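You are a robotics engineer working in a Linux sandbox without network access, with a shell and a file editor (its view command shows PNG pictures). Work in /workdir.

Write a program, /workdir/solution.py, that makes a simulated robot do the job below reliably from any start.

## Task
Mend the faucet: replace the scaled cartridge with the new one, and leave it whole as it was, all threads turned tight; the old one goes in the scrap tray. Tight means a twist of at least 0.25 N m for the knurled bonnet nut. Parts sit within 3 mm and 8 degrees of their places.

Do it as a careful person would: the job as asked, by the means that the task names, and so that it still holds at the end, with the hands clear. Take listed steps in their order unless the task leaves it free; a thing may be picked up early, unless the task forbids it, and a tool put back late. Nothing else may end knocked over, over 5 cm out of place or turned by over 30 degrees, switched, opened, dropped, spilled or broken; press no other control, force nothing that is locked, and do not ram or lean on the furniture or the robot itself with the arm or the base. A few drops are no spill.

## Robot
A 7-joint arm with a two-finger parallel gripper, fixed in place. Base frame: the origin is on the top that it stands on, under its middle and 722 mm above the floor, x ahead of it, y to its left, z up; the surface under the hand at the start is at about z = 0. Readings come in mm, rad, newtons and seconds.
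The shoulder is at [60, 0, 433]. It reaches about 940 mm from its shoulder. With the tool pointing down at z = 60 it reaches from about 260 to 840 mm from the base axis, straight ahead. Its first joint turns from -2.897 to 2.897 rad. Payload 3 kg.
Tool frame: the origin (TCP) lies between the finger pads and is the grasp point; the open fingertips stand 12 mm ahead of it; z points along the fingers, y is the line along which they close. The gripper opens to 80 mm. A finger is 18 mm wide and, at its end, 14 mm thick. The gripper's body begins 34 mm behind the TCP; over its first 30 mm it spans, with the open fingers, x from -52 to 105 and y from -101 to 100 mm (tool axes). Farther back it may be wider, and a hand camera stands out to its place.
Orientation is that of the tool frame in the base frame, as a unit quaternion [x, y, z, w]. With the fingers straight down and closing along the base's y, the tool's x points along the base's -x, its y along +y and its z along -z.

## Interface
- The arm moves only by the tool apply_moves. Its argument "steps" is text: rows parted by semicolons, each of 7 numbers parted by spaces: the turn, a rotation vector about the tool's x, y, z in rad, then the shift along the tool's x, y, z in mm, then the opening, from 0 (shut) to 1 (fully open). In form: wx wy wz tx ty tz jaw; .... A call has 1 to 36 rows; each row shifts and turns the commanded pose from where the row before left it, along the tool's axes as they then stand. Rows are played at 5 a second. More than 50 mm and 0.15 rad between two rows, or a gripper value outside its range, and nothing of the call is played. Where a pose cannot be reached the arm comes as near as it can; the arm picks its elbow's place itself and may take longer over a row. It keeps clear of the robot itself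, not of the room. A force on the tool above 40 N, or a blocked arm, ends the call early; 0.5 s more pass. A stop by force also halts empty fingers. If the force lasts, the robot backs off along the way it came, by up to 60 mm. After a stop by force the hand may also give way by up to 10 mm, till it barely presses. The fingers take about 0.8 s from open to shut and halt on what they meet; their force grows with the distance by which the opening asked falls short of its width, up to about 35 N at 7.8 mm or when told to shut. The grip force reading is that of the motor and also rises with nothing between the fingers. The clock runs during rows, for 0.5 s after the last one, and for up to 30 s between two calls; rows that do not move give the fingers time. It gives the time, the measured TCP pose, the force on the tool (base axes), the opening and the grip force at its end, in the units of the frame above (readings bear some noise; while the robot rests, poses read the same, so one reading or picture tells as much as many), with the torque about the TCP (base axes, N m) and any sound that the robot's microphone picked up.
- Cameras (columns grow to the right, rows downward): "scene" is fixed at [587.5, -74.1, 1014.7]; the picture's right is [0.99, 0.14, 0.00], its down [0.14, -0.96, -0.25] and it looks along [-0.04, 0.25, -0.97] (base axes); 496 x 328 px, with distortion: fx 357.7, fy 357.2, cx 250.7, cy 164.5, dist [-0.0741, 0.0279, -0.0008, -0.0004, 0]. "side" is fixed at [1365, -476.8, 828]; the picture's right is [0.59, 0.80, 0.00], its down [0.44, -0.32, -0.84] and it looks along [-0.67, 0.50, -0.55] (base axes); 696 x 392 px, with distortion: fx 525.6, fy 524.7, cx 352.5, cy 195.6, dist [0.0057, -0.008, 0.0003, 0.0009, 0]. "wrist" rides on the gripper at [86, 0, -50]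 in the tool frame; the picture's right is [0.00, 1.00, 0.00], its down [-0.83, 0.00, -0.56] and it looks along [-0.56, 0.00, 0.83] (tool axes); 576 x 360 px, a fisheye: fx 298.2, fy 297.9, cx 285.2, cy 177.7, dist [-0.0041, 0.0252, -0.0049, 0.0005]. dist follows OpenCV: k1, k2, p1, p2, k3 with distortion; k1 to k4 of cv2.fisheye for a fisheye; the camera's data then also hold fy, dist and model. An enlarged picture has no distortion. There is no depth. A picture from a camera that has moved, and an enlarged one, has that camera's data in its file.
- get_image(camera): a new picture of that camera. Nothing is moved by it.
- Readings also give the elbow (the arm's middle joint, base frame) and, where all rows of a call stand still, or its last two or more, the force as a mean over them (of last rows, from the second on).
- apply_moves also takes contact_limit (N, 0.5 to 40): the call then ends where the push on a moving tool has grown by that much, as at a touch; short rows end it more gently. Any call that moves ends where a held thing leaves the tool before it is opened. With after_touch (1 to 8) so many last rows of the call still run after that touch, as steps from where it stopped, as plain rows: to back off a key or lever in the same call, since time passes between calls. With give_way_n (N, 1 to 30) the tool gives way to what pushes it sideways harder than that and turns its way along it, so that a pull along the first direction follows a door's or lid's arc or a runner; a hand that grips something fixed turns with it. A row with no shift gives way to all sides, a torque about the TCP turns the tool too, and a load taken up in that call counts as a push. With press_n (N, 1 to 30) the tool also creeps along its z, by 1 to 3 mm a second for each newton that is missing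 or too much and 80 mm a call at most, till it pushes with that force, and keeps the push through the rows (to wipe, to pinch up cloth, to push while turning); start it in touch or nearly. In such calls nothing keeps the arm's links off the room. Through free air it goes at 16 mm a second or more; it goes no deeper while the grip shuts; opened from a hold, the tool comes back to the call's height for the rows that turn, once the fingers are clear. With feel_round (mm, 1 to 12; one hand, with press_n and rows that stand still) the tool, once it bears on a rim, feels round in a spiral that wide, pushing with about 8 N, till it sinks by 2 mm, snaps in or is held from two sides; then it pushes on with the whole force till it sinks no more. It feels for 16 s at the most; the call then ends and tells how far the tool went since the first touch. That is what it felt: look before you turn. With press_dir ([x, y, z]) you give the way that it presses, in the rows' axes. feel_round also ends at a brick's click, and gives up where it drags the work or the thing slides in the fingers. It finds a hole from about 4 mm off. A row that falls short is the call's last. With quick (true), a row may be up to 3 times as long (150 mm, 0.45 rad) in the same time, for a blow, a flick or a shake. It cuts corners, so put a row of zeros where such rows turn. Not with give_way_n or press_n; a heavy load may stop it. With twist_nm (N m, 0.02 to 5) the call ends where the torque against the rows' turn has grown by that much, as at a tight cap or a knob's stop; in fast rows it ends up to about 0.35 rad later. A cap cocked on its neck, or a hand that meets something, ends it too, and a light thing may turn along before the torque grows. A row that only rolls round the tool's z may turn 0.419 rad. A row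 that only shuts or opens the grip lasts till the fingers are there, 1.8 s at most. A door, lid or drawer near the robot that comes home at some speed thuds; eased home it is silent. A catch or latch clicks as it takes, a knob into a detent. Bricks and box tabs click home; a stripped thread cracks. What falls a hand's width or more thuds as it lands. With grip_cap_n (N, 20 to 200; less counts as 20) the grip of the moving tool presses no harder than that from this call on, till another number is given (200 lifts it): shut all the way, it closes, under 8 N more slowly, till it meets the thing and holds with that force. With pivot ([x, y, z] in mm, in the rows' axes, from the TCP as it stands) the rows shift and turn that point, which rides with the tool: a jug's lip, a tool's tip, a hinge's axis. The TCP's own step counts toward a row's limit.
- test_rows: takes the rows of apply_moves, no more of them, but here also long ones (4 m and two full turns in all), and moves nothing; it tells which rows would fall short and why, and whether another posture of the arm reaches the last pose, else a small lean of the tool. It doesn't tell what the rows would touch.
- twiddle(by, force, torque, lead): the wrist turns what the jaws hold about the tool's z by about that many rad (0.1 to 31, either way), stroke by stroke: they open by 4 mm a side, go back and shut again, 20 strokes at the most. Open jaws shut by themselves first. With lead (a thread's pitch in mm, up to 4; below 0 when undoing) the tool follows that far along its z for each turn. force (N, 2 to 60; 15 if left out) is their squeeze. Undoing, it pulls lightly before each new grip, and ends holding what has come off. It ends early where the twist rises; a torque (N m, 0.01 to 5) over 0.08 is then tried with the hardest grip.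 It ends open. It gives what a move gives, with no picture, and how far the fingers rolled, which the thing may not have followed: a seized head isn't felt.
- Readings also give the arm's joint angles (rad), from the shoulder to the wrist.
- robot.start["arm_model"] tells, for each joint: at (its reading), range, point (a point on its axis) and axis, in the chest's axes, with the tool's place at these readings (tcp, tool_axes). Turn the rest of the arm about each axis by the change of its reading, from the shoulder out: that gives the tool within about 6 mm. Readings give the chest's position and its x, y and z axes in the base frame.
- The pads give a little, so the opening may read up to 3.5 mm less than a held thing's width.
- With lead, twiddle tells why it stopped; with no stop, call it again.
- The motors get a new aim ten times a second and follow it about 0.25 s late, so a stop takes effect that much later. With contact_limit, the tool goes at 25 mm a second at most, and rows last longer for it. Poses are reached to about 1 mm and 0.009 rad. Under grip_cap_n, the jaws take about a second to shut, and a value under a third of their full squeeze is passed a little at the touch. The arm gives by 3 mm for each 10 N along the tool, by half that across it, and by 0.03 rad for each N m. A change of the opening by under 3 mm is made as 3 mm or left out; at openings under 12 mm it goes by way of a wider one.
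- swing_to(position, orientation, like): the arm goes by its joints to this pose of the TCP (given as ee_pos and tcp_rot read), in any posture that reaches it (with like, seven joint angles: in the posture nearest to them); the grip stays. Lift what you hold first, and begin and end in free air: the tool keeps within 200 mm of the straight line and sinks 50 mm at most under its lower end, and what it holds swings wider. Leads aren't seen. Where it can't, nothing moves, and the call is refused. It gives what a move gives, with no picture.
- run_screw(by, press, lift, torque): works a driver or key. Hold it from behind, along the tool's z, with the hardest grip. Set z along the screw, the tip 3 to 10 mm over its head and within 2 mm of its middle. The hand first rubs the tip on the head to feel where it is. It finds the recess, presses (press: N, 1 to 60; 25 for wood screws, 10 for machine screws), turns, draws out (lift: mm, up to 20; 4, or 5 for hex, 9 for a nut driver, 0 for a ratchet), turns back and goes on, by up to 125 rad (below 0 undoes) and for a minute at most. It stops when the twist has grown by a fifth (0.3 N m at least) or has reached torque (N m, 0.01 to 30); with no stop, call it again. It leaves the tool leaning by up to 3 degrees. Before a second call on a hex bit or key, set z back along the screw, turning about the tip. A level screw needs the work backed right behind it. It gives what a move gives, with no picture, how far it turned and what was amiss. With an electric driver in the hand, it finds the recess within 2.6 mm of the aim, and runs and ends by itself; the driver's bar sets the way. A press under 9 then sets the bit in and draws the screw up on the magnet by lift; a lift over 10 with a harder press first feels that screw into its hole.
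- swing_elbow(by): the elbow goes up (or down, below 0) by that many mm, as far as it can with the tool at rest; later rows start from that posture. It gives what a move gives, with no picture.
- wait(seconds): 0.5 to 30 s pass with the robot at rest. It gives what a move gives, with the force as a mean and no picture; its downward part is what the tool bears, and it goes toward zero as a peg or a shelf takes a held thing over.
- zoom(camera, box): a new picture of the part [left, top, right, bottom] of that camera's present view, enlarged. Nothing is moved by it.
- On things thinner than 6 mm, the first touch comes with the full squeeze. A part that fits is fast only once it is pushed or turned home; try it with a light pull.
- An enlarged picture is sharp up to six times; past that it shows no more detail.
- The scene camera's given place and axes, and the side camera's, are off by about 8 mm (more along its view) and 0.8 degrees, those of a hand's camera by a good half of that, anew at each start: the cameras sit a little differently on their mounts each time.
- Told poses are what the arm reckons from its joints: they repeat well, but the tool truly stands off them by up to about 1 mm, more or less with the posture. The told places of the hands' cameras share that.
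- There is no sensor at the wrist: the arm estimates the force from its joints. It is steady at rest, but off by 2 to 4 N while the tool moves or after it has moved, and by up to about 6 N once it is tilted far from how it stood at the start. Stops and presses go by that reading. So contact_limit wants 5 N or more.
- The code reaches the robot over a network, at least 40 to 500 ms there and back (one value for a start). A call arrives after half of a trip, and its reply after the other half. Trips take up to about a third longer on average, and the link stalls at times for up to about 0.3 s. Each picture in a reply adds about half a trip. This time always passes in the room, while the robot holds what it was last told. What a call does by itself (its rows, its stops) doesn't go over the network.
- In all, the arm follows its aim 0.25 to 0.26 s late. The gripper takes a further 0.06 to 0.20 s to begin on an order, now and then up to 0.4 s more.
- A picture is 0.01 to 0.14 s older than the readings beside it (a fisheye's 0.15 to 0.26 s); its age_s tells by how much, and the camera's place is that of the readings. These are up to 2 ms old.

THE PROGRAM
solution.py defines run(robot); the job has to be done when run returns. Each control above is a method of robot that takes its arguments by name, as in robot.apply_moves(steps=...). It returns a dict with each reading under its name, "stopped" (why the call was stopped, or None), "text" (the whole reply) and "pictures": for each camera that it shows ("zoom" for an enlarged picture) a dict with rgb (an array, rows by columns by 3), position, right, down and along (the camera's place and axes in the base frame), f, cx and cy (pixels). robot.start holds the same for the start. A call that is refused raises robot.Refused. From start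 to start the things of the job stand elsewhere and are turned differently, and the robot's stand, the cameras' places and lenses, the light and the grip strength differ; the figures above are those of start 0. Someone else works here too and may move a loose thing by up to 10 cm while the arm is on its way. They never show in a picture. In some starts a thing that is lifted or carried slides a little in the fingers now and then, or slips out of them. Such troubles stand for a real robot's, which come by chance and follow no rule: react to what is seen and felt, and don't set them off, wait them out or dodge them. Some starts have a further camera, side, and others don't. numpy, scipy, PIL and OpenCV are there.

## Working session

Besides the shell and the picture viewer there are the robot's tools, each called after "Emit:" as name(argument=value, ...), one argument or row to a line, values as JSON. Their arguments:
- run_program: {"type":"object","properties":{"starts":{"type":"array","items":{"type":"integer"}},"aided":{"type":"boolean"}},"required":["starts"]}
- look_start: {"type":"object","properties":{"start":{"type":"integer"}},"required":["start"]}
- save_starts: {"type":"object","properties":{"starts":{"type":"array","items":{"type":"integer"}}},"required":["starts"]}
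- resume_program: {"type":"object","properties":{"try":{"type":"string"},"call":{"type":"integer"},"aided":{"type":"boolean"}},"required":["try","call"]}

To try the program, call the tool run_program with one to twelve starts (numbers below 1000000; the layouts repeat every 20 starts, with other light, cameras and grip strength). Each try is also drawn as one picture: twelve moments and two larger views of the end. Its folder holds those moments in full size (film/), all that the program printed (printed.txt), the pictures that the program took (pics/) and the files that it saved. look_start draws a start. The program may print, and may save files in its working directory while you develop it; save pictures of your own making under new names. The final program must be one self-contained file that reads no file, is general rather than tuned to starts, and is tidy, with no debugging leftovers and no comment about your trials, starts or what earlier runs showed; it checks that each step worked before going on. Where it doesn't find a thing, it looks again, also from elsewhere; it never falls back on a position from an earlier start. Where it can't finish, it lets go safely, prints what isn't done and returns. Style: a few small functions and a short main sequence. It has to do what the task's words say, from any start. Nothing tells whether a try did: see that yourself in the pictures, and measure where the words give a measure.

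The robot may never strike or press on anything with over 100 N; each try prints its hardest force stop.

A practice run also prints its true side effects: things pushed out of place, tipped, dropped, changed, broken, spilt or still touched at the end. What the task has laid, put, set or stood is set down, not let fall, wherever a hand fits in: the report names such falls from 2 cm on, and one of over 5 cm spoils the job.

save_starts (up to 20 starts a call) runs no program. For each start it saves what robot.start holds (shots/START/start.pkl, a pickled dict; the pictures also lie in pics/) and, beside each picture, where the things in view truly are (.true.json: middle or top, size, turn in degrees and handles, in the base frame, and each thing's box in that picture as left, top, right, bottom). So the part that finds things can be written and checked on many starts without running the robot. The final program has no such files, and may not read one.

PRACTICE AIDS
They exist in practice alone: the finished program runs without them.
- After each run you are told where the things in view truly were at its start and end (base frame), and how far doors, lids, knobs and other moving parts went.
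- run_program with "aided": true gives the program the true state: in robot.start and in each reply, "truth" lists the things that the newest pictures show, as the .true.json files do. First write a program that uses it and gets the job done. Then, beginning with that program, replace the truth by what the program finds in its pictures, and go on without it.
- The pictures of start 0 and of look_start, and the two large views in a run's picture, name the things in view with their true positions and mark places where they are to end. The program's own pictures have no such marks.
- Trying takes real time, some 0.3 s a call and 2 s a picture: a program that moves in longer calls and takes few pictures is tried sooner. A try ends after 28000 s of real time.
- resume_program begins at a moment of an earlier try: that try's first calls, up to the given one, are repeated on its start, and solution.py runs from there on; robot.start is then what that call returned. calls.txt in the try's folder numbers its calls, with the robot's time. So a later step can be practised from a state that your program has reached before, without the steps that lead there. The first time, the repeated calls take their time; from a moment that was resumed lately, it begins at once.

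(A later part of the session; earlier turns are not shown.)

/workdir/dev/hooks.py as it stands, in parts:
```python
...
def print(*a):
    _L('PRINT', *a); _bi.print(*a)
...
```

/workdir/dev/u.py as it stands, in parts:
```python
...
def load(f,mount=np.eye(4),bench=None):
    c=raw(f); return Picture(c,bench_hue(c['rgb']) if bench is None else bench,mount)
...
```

```bash
cd /workdir; ls runs | tail -5; cut -c1-230 runs/017_start0/log.txt | head -230
```

```text
014_start30
014_start31
015_start0
016_start0
017_start0
   0.0 c0 refine faucet n8 p1 [515.0, 150.3, -4.5] y0.5 t0.5 q0.75 (0.5s)
   0.0 c0 spot faucet (9.0s)
  12.8 c1 travel [485.7, 70.1, 369.5] h-120 l9 q[0.7, -0.2, -0.4, 2.5, -0.2, 1.0, -0.7] (0.0s)
  12.8 c2 refine faucet n8 p1 [531.3, 159.3, -2.9] y-0.0 t0.3 q0.48 (0.6s)
  12.8 c2 spot faucet (0.9s)
  17.2 c3 travel [512.0, 139.8, 272.4] h-30 l17 q[0.7, 0.0, -0.4, 2.6, -0.6, 0.4, -1.8] (0.0s)
  19.5 c5 travel [583.7, 128.8, 247.0] h0 l-6 q[0.6, 0.3, -0.4, 2.2, 0.2, 0.8, -3.0] (0.0s)
  24.3 c7 travel [552.8, 168.0, 249.1] h-120 l23 q[1.1, 0.5, -0.8, 2.1, 0.1, 1.0, -0.7] (0.0s)
  27.8 c9 travel [452.4, 130.0, 289.6] h-180 l-6 q[1.1, -0.3, -0.8, 2.7, -0.4, 0.5, 0.6] (0.0s)
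  30.8 c11 travel [529.6, 133.4, 254.1] h120 l9 q[1.1, 0.2, -0.9, 2.4, 0.5, 0.7, 0.9] (0.0s)
  30.8 c12 refine faucet n1 p1 [531.6, 159.6, -3.7] y-0.0 t0.9 q0.50 (0.1s)
  30.8 c12 refine faucet n1 p1 [534.5, 165.1, -1.2] y-0.2 t0.6 q0.65 (0.1s)
  30.8 c12 refine faucet n1 p1 [532.2, 166.6, -1.9] y-0.1 t0.8 q0.53 (0.1s)
  30.8 c12 refine faucet n1 p1 [531.8, 159.9, -1.0] y0.1 t0.8 q0.69 (0.1s)
  30.8 c12 refine faucet n1 p1 [527.5, 161.2, -3.5] y0.0 t1.1 q0.59 (0.1s)
  30.8 c12 refine faucet n1 p1 [526.5, 164.8, -0.7] y-0.1 t0.8 q0.67 (0.1s)
  30.8 c12 calibrate mount [ 1.58 -0.8  -0.94] [-0.65  0.2   0.15] F [530.4, 164.0, 0.1] y-0.1 t0.1 (1.7s)
  34.9 c13 travel [425.1, 225.5, 486.1] h150 l6 q[1.2, -0.5, -0.6, 2.3, -0.2, 1.3, 1.2] (0.0s)
  38.2 c15 travel [468.9, 58.7, 486.1] h-120 l6 q[1.4, -0.8, -0.9, 2.3, -0.6, 1.5, -0.3] (0.0s)
  42.1 c17 travel [652.3, 163.4, 486.1] h0 l6 q[2.2, -0.9, -1.4, 1.7, -1.0, 1.5, -2.3] (0.0s)
  42.1 c18 refine leaflet n24 p3 [535.5, 493.8, -1.6] y-8.9 t0.3 q0.56 (1.3s)
  42.1 c18 spot leaflet (3.4s)
  42.1 c18 refine carton n24 p3 [910.9, -69.2, -3.1] y-173.2 t0.0 q0.51 (0.9s)
  42.1 c18 spot carton (2.4s)
  42.1 c18 refine scrap tray n24 p3 [800.3, 144.5, -3.4] y179.2 t0.2 q0.31 (1.9s)
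  42.1 c18 spot scrap tray (2.3s)
  42.1 c18 refine new cartridge n24 p3 [348.4, 300.4, -5.7] y151.3 t3.5 q0.38 (2.2s)
  42.1 c18 spot new cartridge (7.3s)
  64.0 c19 travel [260.9, 176.0, 500.6] h150 l17 q[1.1, -1.0, -0.4, 2.6, -0.0, 1.5, 1.4] (0.0s)
  67.9 c21 travel [279.8, 141.1, 500.6] h-90 l17 q[1.7, -1.1, -0.6, 2.5, -0.6, 1.9, -0.2] (0.0s)
  71.2 c23 travel [303.3, 163.4, 500.6] h0 l17 q[1.9, -1.5, -0.6, 2.7, -1.0, 1.9, -1.6] (0.0s)
  71.2 c24 refine scrap tray n16 p3 [778.4, 157.0, 1.9] y89.3 t0.2 q0.32 (1.2s)
  71.2 c24 spot scrap tray (1.5s)
  79.6 c25 travel [519.5, -65.9, 500.6] h120 l17 q[1.2, -0.6, -1.2, 2.1, -0.3, 1.5, 1.2] (0.0s)
  82.8 c27 travel [510.3, -96.9, 500.6] h-150 l17 q[1.4, -0.8, -1.2, 2.0, -0.8, 1.8, -0.1] (0.0s)
  86.7 c29 travel [549.9, -98.0, 500.6] h-30 l17 q[1.5, -1.3, -1.0, 2.2, -1.3, 1.7, -2.0] (0.0s)
  86.7 c30 refine scrap tray n24 p3 [797.1, 141.5, 2.4] y-0.4 t0.3 q0.32 (2.7s)
  86.7 c30 spot scrap tray (3.2s)
  93.4 c31 travel [580.7, 163.4, 358.1] h0 l0 q[2.1, -1.3, -1.4, 2.1, -1.2, 1.6, -2.1] (0.0s)
  93.4 c32 refine lever n1 p1 [531.0, 164.8, 110.0] y-1.1 t1.8 q0.73 (0.0s)
  96.8 c33 travel [529.8, 114.5, 357.1] h-90 l0 q[1.8, -1.1, -1.4, 2.3, -1.1, 1.4, -0.6] (0.0s)
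  96.8 c34 refine lever n5 p2 [530.7, 164.4, 108.7] y-0.3 t3.1 q0.62 (0.3s)
  96.8 c34 refine lever n1 p2 [530.7, 164.4, 108.8] y-0.2 t3.2 q0.62 (0.1s)
 104.6 c35 travel [529.9, 164.6, 163.8] h-60 l2 q[2.1, -1.2, -1.8, 2.3, -1.5, 1.2, -0.9] (0.0s)
 106.5 c38 refine lever n1 p1 [530.7, 164.9, 108.8] y-0.2 t3.2 q0.52 (0.0s)
 110.0 c40   > {'contact_limit': 8} [528.8, 165.1, 123.0] h-60 l2 w60.2 F [-0.4, -0.2, 2.4] T [0.11, -0.26, 0.12]  []
 111.7 c41 take lever w44.2 hold [-0.4, -0.0, 14.7] h-60 l0 hand [529.5, 165.1, 123.4] h-60 l2 goal [500.4, -76.0, 0.0] y-90.0 t0.0 (5.1s)
 113.8 c42   > {} [528.7, 165.2, 140.7] h-60 l2 w44.2 F [0.8, -2.9, -3.5] T [0.32, -0.14, 0.12]  ['heard: pop']
 117.9 c43 travel [500.4, -75.6, 34.7] h-150 l0 q[1.7, -1.3, -2.1, 2.3, -1.7, 1.0, 0.3] (0.1s)
 120.7 c44   > {'contact_limit': 6} [500.0, -75.7, 13.1] h-150 l0 w44.2 F [-0.5, -0.9, -1.2] T [0.21, -0.21, 0.2] stopped in row 11: the force on the tool changed by as much as was asked; the commanded pose now lies on the r []
 126.8 c47 travel [524.1, 154.3, 240.4] h-120 l0 q[2.0, -1.2, -1.6, 2.3, -1.3, 1.3, 0.1] (0.1s)
 126.8 c48 refine bonnet nut n1 p1 [531.2, 166.3, 80.6] y2.2 t1.9 q0.58 (0.0s)
 130.2 c49 travel [540.7, 159.8, 238.0] h-30 l0 q[2.1, -1.3, -1.6, 2.3, -1.4, 1.4, -1.5] (0.0s)
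 130.2 c50 refine bonnet nut n5 p2 [530.4, 164.5, 83.0] y13.9 t0.1 q0.83 (0.2s)
 130.2 c50 refine bonnet nut n1 p2 [530.5, 164.4, 83.2] y14.3 t0.4 q0.81 (0.0s)
 142.7 c51 travel [530.4, 164.5, 138.7] h-106 l0 q[2.1, -1.3, -1.9, 2.2, -1.6, 1.2, -0.1] (0.0s)
 144.6 c54 refine bonnet nut n1 p1 [530.3, 164.4, 83.3] y14.4 t0.4 q0.87 (0.0s)
 148.1 c56   > {'contact_limit': 8} [530.5, 164.6, 99.0] h-106 l0 w67.8 F [-0.2, -2.2, 1.3] T [0.22, -0.11, 0.2]  []
 150.0 c57 take bonnet nut w51.8 hold [-0.6, 0.6, 15.5] h-120 l-0 hand [529.5, 164.9, 98.8] h-106 l-0 goal [440.4, 314.0, 0.1] y0.0 t0.0 (9.4s)
 162.8 c64 stroke [528.4, 165.2, 101.2] h-15 l-0 w51.8 F[-5.1, 0.9, -2.2] T[0.5, 0.11, 0.06] (0.0s)
 176.9 c70 stroke [529.0, 165.1, 101.7] h-15 l-1 w51.8 F[0.7, 4.6, -3.1] T[-0.58, 0.11, 0.06] (0.0s)
 192.0 c77 stroke [527.8, 165.4, 101.7] h-15 l-1 w51.8 F[-5.2, 5.6, -3.3] T[-0.58, 0.17, 0.14] (0.0s)
 207.1 c84 stroke [528.2, 165.2, 102.3] h-15 l-0 w51.8 F[-5.4, 1.6, -1.3] T[0.48, -0.21, 0.06] (0.0s)
 222.1 c91 stroke [528.7, 165.1, 101.6] h-16 l-0 w51.8 F[-2.3, 1.6, -1.9] T[-0.13, -0.52, -0.06] (0.0s)
 236.9 c98 stroke [529.6, 165.0, 102.1] h-16 l-0 w51.8 F[-2.7, -0.8, -2.4] T[0.29, -0.22, -0.04] (0.0s)
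 251.5 c105 stroke [529.2, 164.8, 102.8] h-15 l-0 w52.2 F[-3.9, 0.6, -1.4] T[0.23, -0.06, 0.17] (0.0s)
 266.0 c112 stroke [528.6, 164.7, 102.8] h-15 l-0 w52.5 F[-2.2, 3.2, -1.7] T[0.14, 0.01, 0.07] (0.0s)
 280.4 c119 stroke [529.8, 164.3, 102.7] h-15 l-1 w52.2 F[-2.6, -0.4, -0.5] T[0.24, -0.08, 0.02] (0.0s)
 294.3 c125 stroke [531.1, 164.6, 102.7] h-15 l-0 w52.2 F[4.0, 0.2, -0.2] T[0.17, 0.16, 0.02] (0.0s)
 303.2 c128 travel [440.4, 314.0, 34.7] h-120 l0 q[2.6, -1.4, -2.1, 2.1, -1.7, 1.0, 0.5] (0.3s)
 305.9 c129   > {'contact_limit': 6} [440.1, 313.5, 14.8] h-120 l-0 w52.2 F [0.1, -1.4, 1.8] T [0.12, -0.18, 0.0] stopped in row 11: the force on the tool changed by as much as was asked; the commanded pose now lies on the r []
 311.8 c132 travel [509.1, 152.4, 255.7] h-150 l0 q[2.0, -1.1, -1.6, 2.4, -1.3, 1.2, 0.6] (0.0s)
 311.8 c133 refine scaled cartridge n1 p1 [528.9, 163.1, 67.0] y1.2 t1.0 q0.79 (0.0s)
 315.4 c134 travel [540.7, 142.0, 257.0] h-60 l0 q[2.0, -1.3, -1.6, 2.3, -1.3, 1.4, -1.0] (0.0s)
 315.4 c135 refine scaled cartridge n5 p2 [530.0, 163.8, 65.4] y2.0 t0.5 q0.69 (0.3s)
 315.4 c135 refine scaled cartridge n12 p2 [530.0, 163.8, 65.4] y2.0 t0.5 q0.69 (0.8s)
 321.4 c136 travel [530.3, 164.0, 151.4] h-148 l0 q[2.2, -1.2, -1.9, 2.3, -1.5, 1.2, 0.6] (0.0s)
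 323.3 c139 refine scaled cartridge n1 p1 [529.8, 164.1, 65.5] y1.9 t0.5 q0.71 (0.0s)
 327.3 c141   > {'contact_limit': 8} [529.1, 164.2, 111.8] h-148 l1 w38.7 F [-0.5, -3.4, -0.4] T [0.41, -0.1, 0.12]  []
 328.7 c142 take scaled cartridge w23.0 hold [-1.1, 0.0, 46.4] h-150 l0 hand [529.0, 164.3, 111.9] h-148 l1 goal [797.1, 141.5, 6.1] y30.0 t0.0 (1.8s)
 334.5 c144 travel [796.2, 140.9, 92.6] h-120 l0 q[2.7, -1.6, -1.9, 1.1, -1.4, 1.3, -0.4] (0.1s)
 334.5 c145 refine scrap tray n1 p1 [797.7, 140.7, 2.3] y-0.4 t0.3 q0.51 (0.0s)
 335.7 c146 travel [796.2, 140.9, 72.6] h-120 l0 q[2.7, -1.6, -2.0, 1.1, -1.4, 1.2, -0.4] (0.0s)
 338.7 c147   > {'contact_limit': 6} [795.7, 139.7, 50.1] h-120 l0 w23.0 F [0.5, -0.2, -0.1] T [0.16, -0.1, 0.18] stopped in row 12: the force on the tool changed by as much as was asked; the commanded pose now lies on the r []
 342.9 c150 travel [784.0, 119.5, 193.7] h-120 l0 q[2.6, -1.4, -1.9, 1.3, -1.3, 1.3, -0.4] (0.0s)
 342.9 c151 refine scaled cartridge n1 p1 [795.7, 137.9, 5.8] y30.0 t0.2 q0.72 (0.0s)
 346.4 c152 travel [775.0, 150.6, 195.8] h150 l0 q[2.6, -1.3, -2.0, 1.3, -1.2, 1.3, 1.2] (0.0s)
 346.4 c153 refine scaled cartridge n5 p2 [796.6, 139.2, 3.8] y30.5 t0.2 q0.67 (0.3s)
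 346.4 c153 refine scaled cartridge n12 p2 [796.5, 139.2, 3.8] y30.6 t0.2 q0.67 (0.8s)
 346.4 c153 refine scrap tray n1 p2 [797.6, 142.1, 3.3] y-0.1 t0.4 q0.50 (0.1s)
 352.4 c154 travel [325.1, 301.3, 184.3] h-180 l0 q[2.4, -1.0, -1.8, 2.6, -1.4, 1.0, 1.7] (0.1s)
 352.4 c155 refine new cartridge n1 p1 [349.5, 299.0, -0.8] y145.2 t0.1 q0.74 (0.0s)
 355.8 c156 travel [348.9, 274.7, 189.2] h-90 l0 q[2.3, -1.1, -1.7, 2.6, -1.4, 1.1, 0.1] (0.0s)
 355.8 c157 refine new cartridge n5 p2 [349.5, 299.0, -0.9] y144.9 t0.3 q0.67 (0.3s)
 355.8 c157 refine new cartridge n12 p2 [349.6, 299.0, -0.9] y-127.3 t0.3 q0.69 (0.7s)
 360.9 c158 travel [349.8, 299.0, 85.1] h-157 l0 q[2.5, -1.2, -2.0, 2.4, -1.7, 1.0, 1.4] (0.0s)
 362.8 c161 refine new cartridge n1 p1 [349.9, 299.3, -0.8] y-127.7 t0.3 q0.70 (0.0s)
 366.3 c163   > {'contact_limit': 8} [350.0, 298.8, 44.6] h-158 l1 w38.7 F [-0.4, -0.7, 0.7] T [0.07, -0.08, 0.15]  []
 367.5 c164 take new cartridge w23.0 hold [0.5, 0.2, 45.6] h-30 l0 hand [350.0, 298.7, 44.8] h-158 l1 goal [530.4, 164.0, 65.8] y-0.1 t0.1 (1.4s)
 374.1 c166 travel [531.0, 164.2, 146.4] h-30 l0 q[2.2, -1.1, -1.9, 2.3, -1.4, 1.0, -1.4] (0.1s)
 375.9 c169 refine new cartridge n3 p1 [530.9, 163.5, 100.5] y-1.1 t0.2 q0.72 (0.1s)
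 375.9 c169 refine faucet n1 p1 [530.4, 164.0, 0.0] y-0.1 t0.1 q0.56 (0.1s)
 379.1 c172 line_up hold [-0.2, 0.6, 45.6] h-29 l0 goal [530.2, 164.6, 111.4] h-29 l0 (0.4s)
 383.0 c173   > {'contact_limit': 6} [529.6, 165.1, 110.8] h-29 l0 w23.0 F [-0.8, -2.8, 1.3] T [0.31, -0.14, -0.01] stopped in row 16: the force on the tool changed by as much as was asked; the commanded pose now lies on the r []
 387.5 c176 travel [550.4, 151.8, 255.2] h-30 l0 q[2.1, -1.0, -1.7, 2.3, -1.2, 1.2, -1.6] (0.0s)
 387.5 c177 refine new cartridge n1 p1 [531.8, 163.5, 68.2] y0.9 t0.5 q0.76 (0.0s)
 390.9 c178 travel [519.3, 142.7, 258.2] h-120 l0 q[2.0, -0.8, -1.7, 2.4, -1.0, 1.0, -0.1] (0.0s)
 390.9 c179 refine new cartridge n5 p2 [530.0, 164.1, 65.3] y1.3 t0.3 q0.69 (0.3s)
 390.9 c179 refine new cartridge n12 p2 [530.0, 164.1, 65.4] y1.3 t0.4 q0.69 (0.7s)
 390.9 c179 check_seated new cartridge [ 0.5 65.3] (1.4s)
 394.6 c180 travel [439.5, 301.9, 157.5] h-90 l0 q[2.6, -0.9, -2.0, 2.3, -1.3, 0.9, -0.1] (0.0s)
 394.6 c181 refine bonnet nut n1 p1 [441.5, 314.2, -0.2] y-118.8 t0.3 q0.84 (0.0s)
 398.1 c182 travel [429.9, 314.8, 157.2] h-180 l0 q[2.7, -0.8, -2.1, 2.3, -1.2, 0.8, 1.5] (0.0s)
 398.1 c183 refine bonnet nut n5 p2 [441.7, 314.2, -0.2] y-118.9 t0.5 q0.81 (0.3s)
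 398.1 c183 refine bonnet nut n1 p2 [441.7, 314.2, -0.2] y-118.9 t0.5 q0.80 (0.0s)
 403.5 c184 travel [441.6, 314.3, 55.3] h-59 l1 q[2.7, -1.2, -2.2, 2.2, -1.6, 0.9, -0.5] (0.1s)
 405.4 c187 refine bonnet nut n1 p1 [441.7, 314.0, -0.2] y-118.8 t0.4 q0.80 (0.0s)
 408.9 c189   > {'contact_limit': 8} [441.3, 313.8, 14.8] h-59 l1 w67.8 F [1.2, -1.3, 1.8] T [0.12, -0.03, 0.16]  []
 410.6 c190 take bonnet nut w51.8 hold [0.1, 0.2, 15.1] h60 l0 hand [441.8, 313.9, 14.9] h-59 l0 goal [530.4, 164.0, 88.1] y179.9 t0.1 (1.1s)
 416.2 c192 travel [530.3, 163.8, 152.1] h-120 l0 q[2.2, -1.0, -2.0, 2.3, -1.4, 1.0, 0.1] (0.1s)
 418.1 c195 refine bonnet nut n3 p1 [531.5, 165.2, 137.8] y179.9 t0.6 q0.87 (0.1s)
 418.1 c195 refine faucet n1 p1 [530.0, 163.7, 0.0] y-0.1 t0.1 q0.58 (0.1s)
 421.2 c198 line_up hold [1.1, 0.5, 14.9] h60 l0 goal [529.0, 163.3, 102.9] h-120 l0 (0.4s)
 426.4 c199   > {'contact_limit': 6} [528.7, 163.4, 102.6] h-121 l0 w51.8 F [-1.1, -1.9, -0.5] T [0.16, -0.21, 0.19] stopped in row 22: the force on the tool changed by as much as was asked; the commanded pose now lies on the r []
 430.9 c202 travel [523.5, 154.1, 245.1] h-120 l0 q[2.0, -0.9, -1.7, 2.3, -1.2, 1.1, 0.0] (0.0s)
 430.9 c203 refine bonnet nut n1 p1 [530.0, 164.0, 87.9] y179.1 t0.3 q0.90 (0.0s)
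 434.3 c204 travel [539.7, 157.7, 245.3] h-30 l0 q[2.1, -1.1, -1.7, 2.3, -1.3, 1.2, -1.5] (0.0s)
 434.3 c205 refine bonnet nut n5 p2 [530.1, 164.3, 87.2] y179.0 t0.4 q0.85 (0.3s)
 434.3 c205 refine bonnet nut n1 p2 [530.1, 164.3, 87.2] y179.0 t0.4 q0.85 (0.1s)
 434.3 c205 check_seated bonnet nut [ 0.47 87.15] (0.7s)
 436.6 c206 travel [530.4, 164.0, 141.1] h-31 l-0 q[2.2, -1.2, -1.9, 2.3, -1.5, 1.1, -1.4] (0.0s)
 447.0 c212   > {'twist_nm': 0.5} [528.7, 165.2, 100.2] h149 l0 w52.2 F [-3.1, 2.6, 1.0] T [0.01, 0.2, 0.06]  []
 447.0 c212 stroke [528.7, 165.2, 100.2] h149 l0 w52.2 F[-3.1, 2.6, 1.0] T[0.01, 0.2, 0.06] (0.0s)
 460.4 c217   > {'twist_nm': 0.5} [528.7, 165.3, 100.4] h149 l0 w51.8 F [-4.9, 1.2, 0.9] T [0.29, -0.15, 0.18]  []
 460.4 c217 stroke [528.7, 165.3, 100.4] h149 l0 w51.8 F[-4.9, 1.2, 0.9] T[0.29, -0.15, 0.18] (0.0s)
 476.6 c223   > {'twist_nm': 0.5} [528.2, 165.9, 100.3] h149 l-0 w51.8 F [-6.0, -0.9, 0.7] T [0.33, -0.29, 0.17]  []
 476.6 c223 stroke [528.2, 165.9, 100.3] h149 l-0 w51.8 F[-6.0, -0.9, 0.7] T[0.33, -0.29, 0.17] (0.0s)
 491.6 c229   > {'twist_nm': 0.5} [528.3, 165.6, 99.4] h149 l0 w51.8 F [-5.7, -1.2, -0.4] T [0.28, -0.4, 0.07]  []
 491.6 c229 stroke [528.3, 165.6, 99.4] h149 l0 w51.8 F[-5.7, -1.2, -0.4] T[0.28, -0.4, 0.07] (0.0s)
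 506.8 c235   > {'twist_nm': 0.5} [528.0, 165.8, 100.5] h149 l-0 w51.8 F [-6.7, 3.3, 0.2] T [0.2, -0.43, 0.17]  []
 506.8 c235 stroke [528.0, 165.8, 100.5] h149 l-0 w51.8 F[-6.7, 3.3, 0.2] T[0.2, -0.43, 0.17] (0.0s)
 521.1 c241   > {'twist_nm': 0.5} [528.1, 165.5, 99.8] h149 l0 w51.8 F [-3.8, 2.6, -0.1] T [-0.2, -0.34, 0.42]  []
 521.1 c241 stroke [528.1, 165.5, 99.8] h149 l0 w51.8 F[-3.8, 2.6, -0.1] T[-0.2, -0.34, 0.42] (0.0s)
 532.4 c247   > {'twist_nm': 0.5} [531.1, 163.9, 100.9] h-37 l-0 w51.8 F [-1.4, -0.9, -0.5] T [0.79, -0.78, -0.23] stopped in row 2: the torque grew by the amount asked; the commanded pose is now the measured one []
 532.4 c247 stroke [531.1, 163.9, 100.9] h-37 l-0 w51.8 F[-1.4, -0.9, -0.5] T[0.79, -0.78, -0.23] (0.0s)
 536.9 c250 travel [540.8, 157.6, 240.3] h-30 l0 q[2.1, -1.1, -1.7, 2.3, -1.3, 1.2, -1.5] (0.0s)
 536.9 c251 refine bonnet nut n1 p1 [530.5, 164.1, 83.3] y-37.3 t0.2 q0.87 (0.0s)
 540.3 c252 travel [524.2, 154.3, 240.7] h-120 l0 q[2.0, -0.9, -1.7, 2.3, -1.1, 1.0, 0.0] (0.0s)
 540.3 c253 refine bonnet nut n5 p2 [530.3, 164.3, 83.0] y-36.8 t0.4 q0.78 (0.3s)
 540.3 c253 refine bonnet nut n1 p2 [530.4, 164.3, 83.0] y-36.9 t0.6 q0.77 (0.1s)
 540.3 c253 check_seated bonnet nut [ 0.35 82.94] (0.7s)
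 540.3 c253 PRINT Mishap: the bonnet nut did not come tight.
 541.8 c254 travel [524.0, 154.6, 240.4] h-120 l0 q[2.1, -0.9, -1.7, 2.3, -1.1, 1.0, 0.0] (0.0s)
 541.8 c255 refine bonnet nut n1 p1 [530.1, 163.8, 83.7] y-37.4 t0.5 q0.87 (0.0s)
 545.2 c256 travel [539.8, 157.5, 241.1] h-30 l0 q[2.1, -1.1, -1.7, 2.3, -1.3, 1.2, -1.5] (0.0s)
 545.2 c257 refine bonnet nut n5 p2 [530.2, 164.5, 82.8] y-37.4 t0.5 q0.83 (0.3s)
 545.2 c257 refine bonnet nut n1 p2 [530.2, 164.5, 82.8] y-37.4 t0.5 q0.83 (0.1s)
 549.6 c258 travel [530.2, 164.4, 138.3] h-97 l-1 q[2.2, -1.1, -2.0, 2.3, -1.4, 1.0, -0.3] (0.0s)
 551.5 c261 refine bonnet nut n1 p1 [530.3, 164.7, 82.9] y-37.4 t0.5 q0.87 (0.0s)
 555.1 c263   > {'contact_limit': 8} [530.8, 164.6, 98.3] h-98 l-0 w67.8 F [-0.1, -2.1, 0.6] T [0.28, -0.12, 0.18]  []
 556.4 c264 take bonnet nut w51.8 hold [-0.5, -0.8, 14.8] h-60 l0 hand [529.4, 164.2, 97.7] h-97 l-0 goal [530.4, 164.0, 88.1] y-60.1 t0.1 (1.6s)
 570.2 c271 stroke [528.7, 165.5, 102.0] h-37 l0 w51.8 F[-4.2, 3.8, -4.3] T[-0.11, 0.05, -0.01] (0.0s)
 584.9 c278 stroke [528.9, 165.1, 101.6] h-37 l-0 w51.8 F[-0.6, 0.8, -3.2] T[0.42, 0.23, -0.02] (0.0s)
 599.4 c285 stroke [528.1, 166.0, 101.9] h-37 l-0 w51.8 F[-6.1, 2.5, -4.0] T[0.26, -0.25, 0.21] (0.0s)
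 614.0 c292 stroke [529.0, 165.4, 101.3] h-37 l-1 w52.2 F[-4.3, 1.8, -0.1] T[0.19, -0.3, 0.02] (0.0s)
 628.8 c299 stroke [528.3, 165.4, 101.8] h-37 l-0 w51.8 F[-4.4, 1.5, -2.6] T[0.34, 0.01, 0.0] (0.0s)
 643.9 c306 stroke [528.1, 165.9, 101.8] h-37 l0 w52.5 F[-6.5, 3.0, -1.3] T[0.38, -0.29, 0.06] (0.0s)
 658.4 c313 stroke [529.0, 164.8, 102.6] h-37 l0 w52.8 F[1.1, -0.4, -2.2] T[0.36, 0.07, 0.14] (0.0s)
 673.0 c320 stroke [528.8, 165.2, 102.8] h-37 l-0 w52.5 F[-3.2, 0.7, -1.0] T[0.35, -0.22, 0.02] (0.0s)
 681.0 c323 travel [530.4, 164.0, 151.8] h-120 l0 q[2.2, -1.0, -2.0, 2.3, -1.3, 0.9, 0.1] (0.2s)
 682.9 c326 refine bonnet nut n3 p1 [531.5, 163.5, 138.3] y-119.2 t0.5 q0.87 (0.1s)
 682.9 c326 refine faucet n1 p1 [530.1, 164.1, 0.0] y-0.1 t0.1 q0.59 (0.1s)
 686.1 c329 line_up hold [-0.8, -0.9, 13.2] h-1 l1 goal [529.7, 165.3, 101.3] h-121 l1 (0.5s)
 691.2 c330   > {'contact_limit': 6} [530.0, 165.5, 101.3] h-121 l1 w52.5 F [0.2, -1.5, -0.6] T [0.21, -0.22, 0.14] stopped in row 22: the force on the tool changed by as much as was asked; the commanded pose now lies on the r []
 695.7 c333 travel [524.0, 154.7, 245.5] h-120 l0 q[2.0, -0.9, -1.7, 2.3, -1.1, 1.0, 0.0] (0.0s)
 695.7 c334 refine bonnet nut n1 p1 [530.0, 164.3, 88.4] y-120.4 t0.3 q0.91 (0.0s)
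 699.1 c335 travel [539.7, 158.0, 245.8] h-30 l0 q[2.1, -1.1, -1.7, 2.3, -1.2, 1.2, -1.5] (0.0s)
 699.1 c336 refine bonnet nut n5 p2 [530.5, 164.2, 87.6] y-120.6 t1.3 q0.78 (0.3s)
 699.1 c336 refine bonnet nut n1 p2 [530.3, 164.4, 87.3] y-120.7 t0.3 q0.77 (0.1s)
 699.1 c336 check_seated bonnet nut [ 0.43 87.26] (0.7s)
 701.4 c337 travel [530.4, 164.0, 141.1] h-31 l-0 q[2.2, -1.2, -1.9, 2.3, -1.5, 1.1, -1.4] (0.0s)
 711.4 c343   > {'twist_nm': 0.5} [528.8, 165.4, 99.8] h149 l-0 w52.2 F [-2.1, -0.2, 0.2] T [0.23, -0.13, 0.13]  []
 711.4 c343 stroke [528.8, 165.4, 99.8] h149 l-0 w52.2 F[-2.1, -0.2, 0.2] T[0.23, -0.13, 0.13] (0.0s)
 725.2 c349   > {'twist_nm': 0.5} [529.0, 165.1, 99.3] h149 l-0 w52.2 F [-5.2, -0.6, -2.1] T [0.46, -0.25, 0.12]  []
 725.2 c349 stroke [529.0, 165.1, 99.3] h149 l-0 w52.2 F[-5.2, -0.6, -2.1] T[0.46, -0.25, 0.12] (0.0s)
 739.2 c355   > {'twist_nm': 0.5} [528.5, 165.4, 100.8] h149 l0 w51.8 F [-6.9, -7.4, 2.2] T [1.15, -0.04, 0.0]  []
 739.2 c355 stroke [528.5, 165.4, 100.8] h149 l0 w51.8 F[-6.9, -7.4, 2.2] T[1.15, -0.04, 0.0] (0.0s)
 753.6 c361   > {'twist_nm': 0.5} [528.5, 165.5, 99.8] h150 l-0 w51.8 F [-5.0, 1.1, 1.9] T [0.21, 0.2, 0.01]  []
 753.6 c361 stroke [528.5, 165.5, 99.8] h150 l-0 w51.8 F[-5.0, 1.1, 1.9] T[0.21, 0.2, 0.01] (0.0s)
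 767.4 c367   > {'twist_nm': 0.5} [528.2, 165.8, 100.4] h149 l0 w51.8 F [-4.5, 1.2, -1.4] T [-0.24, 0.4, -0.02]  []
 767.4 c367 stroke [528.2, 165.8, 100.4] h149 l0 w51.8 F[-4.5, 1.2, -1.4] T[-0.24, 0.4, -0.02] (0.0s)
 780.9 c372   > {'twist_nm': 0.5} [528.3, 165.6, 100.8] h151 l0 w51.8 F [1.9, 1.9, -0.3] T [0.35, -0.27, -0.05] stopped in row 16: the torque grew by the amount asked; the commanded pose is now the measured one []
 780.9 c372 stroke [528.3, 165.6, 100.8] h151 l0 w51.8 F[1.9, 1.9, -0.3] T[0.35, -0.27, -0.05] (0.0s)
 785.4 c375 travel [518.5, 171.9, 240.2] h150 l0 q[2.1, -1.0, -1.7, 2.3, -1.2, 1.1, 1.6] (0.0s)
 785.4 c376 refine bonnet nut n1 p1 [530.1, 164.9, 83.7] y150.5 t0.4 q0.92 (0.0s)
 788.8 c377 travel [523.8, 155.2, 241.1] h-120 l0 q[2.0, -1.2, -1.6, 2.3, -1.3, 1.2, 0.1] (0.0s)
 788.8 c378 refine bonnet nut n5 p2 [530.6, 164.5, 82.7] y150.6 t0.8 q0.83 (0.3s)
 788.8 c378 refine bonnet nut n1 p2 [530.6, 164.5, 82.7] y150.6 t0.8 q0.83 (0.1s)
 788.8 c378 check_seated bonnet nut [ 0.54 82.61] (0.7s)
 788.8 c378 PRINT Mishap: the bonnet nut did not come tight.
 790.4 c379 travel [524.2, 154.8, 240.1] h-120 l0 q[2.0, -1.2, -1.6, 2.3, -1.3, 1.2, 0.1] (0.0s)
 790.4 c380 refine bonnet nut n1 p1 [530.0, 163.9, 84.2] y150.3 t0.4 q0.87 (0.0s)
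 793.7 c381 travel [539.7, 157.6, 241.5] h-30 l0 q[2.0, -1.3, -1.6, 2.3, -1.4, 1.3, -1.5] (0.0s)
 793.7 c382 refine bonnet nut n5 p2 [530.3, 164.3, 83.2] y150.5 t0.2 q0.84 (0.2s)
 793.7 c382 refine bonnet nut n1 p2 [530.3, 164.3, 83.2] y150.5 t0.2 q0.83 (0.1s)
 798.1 c383 travel [530.3, 164.3, 138.7] h-89 l-0 q[2.1, -1.3, -1.9, 2.2, -1.6, 1.2, -0.4] (0.0s)
 800.0 c386 refine bonnet nut n1 p1 [530.2, 164.2, 83.2] y150.5 t0.2 q0.87 (0.0s)
 803.5 c388   > {'contact_limit': 8} [530.0, 164.8, 99.2] h-89 l-0 w67.8 F [0.0, -0.8, -0.2] T [0.26, -0.05, -0.05]  []
 805.2 c389 take bonnet nut w51.8 hold [0.9, -0.1, 16.0] h120 l0 hand [529.5, 164.7, 99.2] h-90 l-0 goal [530.4, 164.0, 88.1] y119.9 t0.1 (1.7s)
 818.1 c396 stroke [529.3, 165.1, 101.6] h-29 l-0 w51.8 F[-2.4, 1.5, -3.4] T[0.08, -0.16, 0.03] (0.0s)
 833.2 c403 stroke [527.8, 165.9, 102.1] h-29 l-0 w51.8 F[-9.3, -2.7, -1.8] T[0.28, -0.21, 0.07] (0.0s)
 847.9 c410 stroke [528.2, 165.5, 101.8] h-29 l-0 w51.8 F[-3.7, 1.2, -4.2] T[0.31, 0.14, 0.03] (0.0s)
 862.5 c417 stroke [528.4, 165.5, 101.6] h-29 l-0 w51.8 F[-5.3, 2.2, -3.6] T[0.08, 0.1, 0.02] (0.0s)
 877.1 c424 stroke [528.4, 165.4, 102.6] h-29 l-0 w51.8 F[-1.6, 3.7, -4.8] T[0.17, -0.06, 0.09] (0.0s)
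 892.0 c431 stroke [528.5, 165.4, 101.7] h-29 l-0 w51.8 F[-3.5, 2.8, -2.8] T[0.36, -0.06, 0.01] (0.0s)
 900.1 c434 travel [530.4, 164.0, 150.7] h-120 l0 q[2.2, -1.2, -1.9, 2.3, -1.5, 1.1, 0.1] (0.2s)
 902.0 c437 refine bonnet nut n3 p1 [530.2, 162.6, 137.4] y-120.0 t0.3 q0.86 (0.1s)
 902.0 c437 refine faucet n1 p1 [529.9, 164.0, 0.0] y-0.1 t0.1 q0.59 (0.1s)
 904.3 c439 line_up hold [-1.4, -0.5, 13.9] h0 l0 goal [530.1, 165.5, 101.9] h-120 l0 (0.5s)
 908.6 c440   > {'contact_limit': 6} [530.0, 165.9, 110.2] h-120 l0 w51.8 F [-1.5, 0.0, -0.2] T [0.24, -0.23, 0.02] stopped in row 19: the force on the tool changed by as much as was asked; the commanded pose now lies on the r []
 913.7 c441   > {'press_n': 10, 'feel_round': 3, 'press_dir': [-0.005928160060321654, -0.0057321547681787564, 0.9999659990819753]} [530.4, 166.2, 101.6] h-120 l0 w51.8 F [1.2, 1.6, 0.9] T [-0.11, -0.05, 0.09] stopped in row 4: it 
 914.8 c442   > {'contact_limit': 6} [530.4, 166.2, 101.6] h-120 l1 w51.8 F [0.8, -3.4, -1.1] T [0.59, 0.03, 0.0] stopped in row 2: the force on the tool changed by as much as was asked; the commanded pose now lies on the ro []
 919.3 c445 travel [523.8, 155.0, 245.1] h-120 l0 q[2.0, -1.1, -1.7, 2.3, -1.3, 1.2, 0.1] (0.0s)
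 919.3 c446 refine bonnet nut n1 p1 [530.1, 164.1, 88.2] y-120.2 t0.3 q0.90 (0.0s)
 922.8 c447 travel [539.8, 157.8, 245.6] h-30 l0 q[2.0, -1.2, -1.6, 2.3, -1.3, 1.3, -1.5] (0.0s)
 922.8 c448 refine bonnet nut n5 p2 [530.4, 164.3, 87.4] y-120.2 t0.2 q0.83 (0.3s)
 922.8 c448 refine bonnet nut n1 p2 [530.4, 164.2, 87.4] y-120.1 t0.2 q0.83 (0.1s)
 922.8 c448 check_seated bonnet nut [ 0.28 87.37] (0.7s)
 925.0 c449 travel [530.4, 164.0, 141.1] h-30 l-0 q[2.1, -1.3, -1.9, 2.3, -1.5, 1.2, -1.4] (0.0s)
 935.4 c455   > {'twist_nm': 0.5} [528.9, 165.3, 99.6] h150 l0 w52.2 F [-9.6, -7.4, 4.6] T [0.95, -0.23, 0.1]  []
```

View /workdir/start0/pics/000_scene.png

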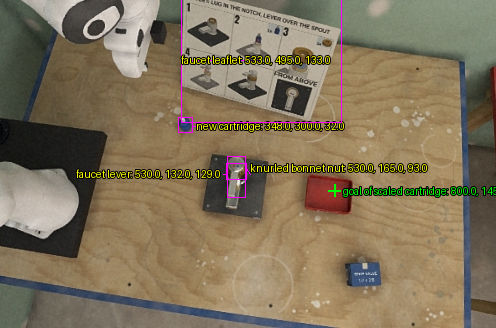

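```bash
cd /workdir; sed -n 56,130p runs/017_start0/calls.txt | cut -c1-200; ls runs/017_start0 runs/017_start0/pics | head -30; python3 - <<'E'
import pickle
st=pickle.load(open('/workdir/shots/0/start.pkl','rb'))
print(st['arm_model']); print(st.keys())
E
```

```text
56 148.1 s apply_moves
57 150.0 s apply_moves
58 151.9 s apply_moves
59 154.0 s apply_moves
60 156.9 s apply_moves
61 157.9 s apply_moves
62 158.8 s apply_moves
63 160.5 s apply_moves
64 162.8 s apply_moves
65 164.8 s apply_moves
66 166.7 s apply_moves
67 172.0 s apply_moves
68 172.9 s apply_moves
69 174.6 s apply_moves
70 176.9 s apply_moves
71 178.9 s apply_moves
72 180.9 s apply_moves
73 186.1 s apply_moves
74 187.1 s apply_moves
75 188.0 s apply_moves
76 189.7 s apply_moves
77 192.0 s apply_moves
78 194.0 s apply_moves
79 196.0 s apply_moves
80 201.1 s apply_moves
81 202.1 s apply_moves
82 203.1 s apply_moves
83 204.7 s apply_moves
84 207.1 s apply_moves
85 209.0 s apply_moves
86 211.0 s apply_moves
87 216.2 s apply_moves
88 217.2 s apply_moves
89 218.1 s apply_moves
90 219.8 s apply_moves
91 222.1 s apply_moves
92 224.1 s apply_moves
93 225.6 s apply_moves
94 230.8 s apply_moves
95 231.7 s apply_moves
96 232.7 s apply_moves
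97 234.5 s apply_moves
98 236.9 s apply_moves
99 238.8 s apply_moves
100 240.4 s apply_moves
101 245.6 s apply_moves
102 246.6 s apply_moves
103 247.5 s apply_moves
104 249.2 s apply_moves
105 251.5 s apply_moves
106 253.5 s apply_moves
107 255.1 s apply_moves
108 260.2 s apply_moves
109 261.2 s apply_moves
110 262.1 s apply_moves
111 263.5 s apply_moves
112 266.0 s apply_moves
113 268.0 s apply_moves
114 269.1 s apply_moves
115 274.3 s apply_moves
116 275.2 s apply_moves
117 276.2 s apply_moves
118 278.0 s apply_moves
119 280.4 s apply_moves
120 282.3 s apply_moves
121 283.5 s apply_moves
122 288.6 s apply_moves
123 289.6 s apply_moves
124 291.4 s apply_moves
125 294.3 s apply_moves
126 296.3 s apply_moves
127 298.4 s apply_moves
128 303.2 s apply_moves
129 305.9 s apply_moves
130 307.1 s apply_moves
runs/017_start0:
calls.txt
film
film.png
log.txt
pics
printed.txt
solution.py

runs/017_start0/pics:
000_scene.json
000_scene.png
000_side.json
000_side.png
000_wrist.json
000_wrist.png
003_zoom.json
003_zoom.png
005_zoom.json
005_zoom.png
008_zoom.json
008_zoom.png
010_zoom.json
010_zoom.png
013_zoom.json
013_zoom.png
015_zoom.json
015_zoom.png
018_wrist.json
018_wrist.png
{'at': [0.91351, -0.1885, 0.05917, 2.58099, 0.01623, 0.74997, 0.95993], 'range': [[-2.86234, 2.86234], [-1.72788, 1.72788], [-2.86234, 2.86234], [0.10472, 3.03687], [-2.86234, 2.86234], [-0.57596, 3.12414], [-3.64774, 2.07694]], 'point': [[60.0, 0.0, 0.0], [60.0, 0.0, 0.0], [23.8, -46.9, 310.4], [69.4, 20.1, 325.9], [253.0, 284.5, 100.8], [253.0, 284.5, 100.8], [303.4, 356.5, -6.3]], 'axis': [[0.0, 0.0, 1.0], [-0.7917, 0.611, 0.0], [-0.1145, -0.1483, 0.9823], [-0.8257, 0.564, -0.0111], [0.3907, 0.5576, -0.7324], [-0.819, 0.5737, -0.0001], [-0.0005, -0.0008, -1.0]], 'slides': [False, False, False, False,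 False, False, False], 'tcp': [303.4, 356.4, -106.3], 'tool_axes': [[-1.0, 0.0001, 0.0005], [0.0001, 1.0, -0.0008], [-0.0005, -0.0008, -1.0]]}
dict_keys(['stopped', 'text', 'clock', 'ee_pos', 'tcp_rot', 'ft_force', 'torque', 'width', 'grip_force', 'joint angles', 'elbow', 'chest position', 'chest axes', 'pictures', 'arm_model'])
```

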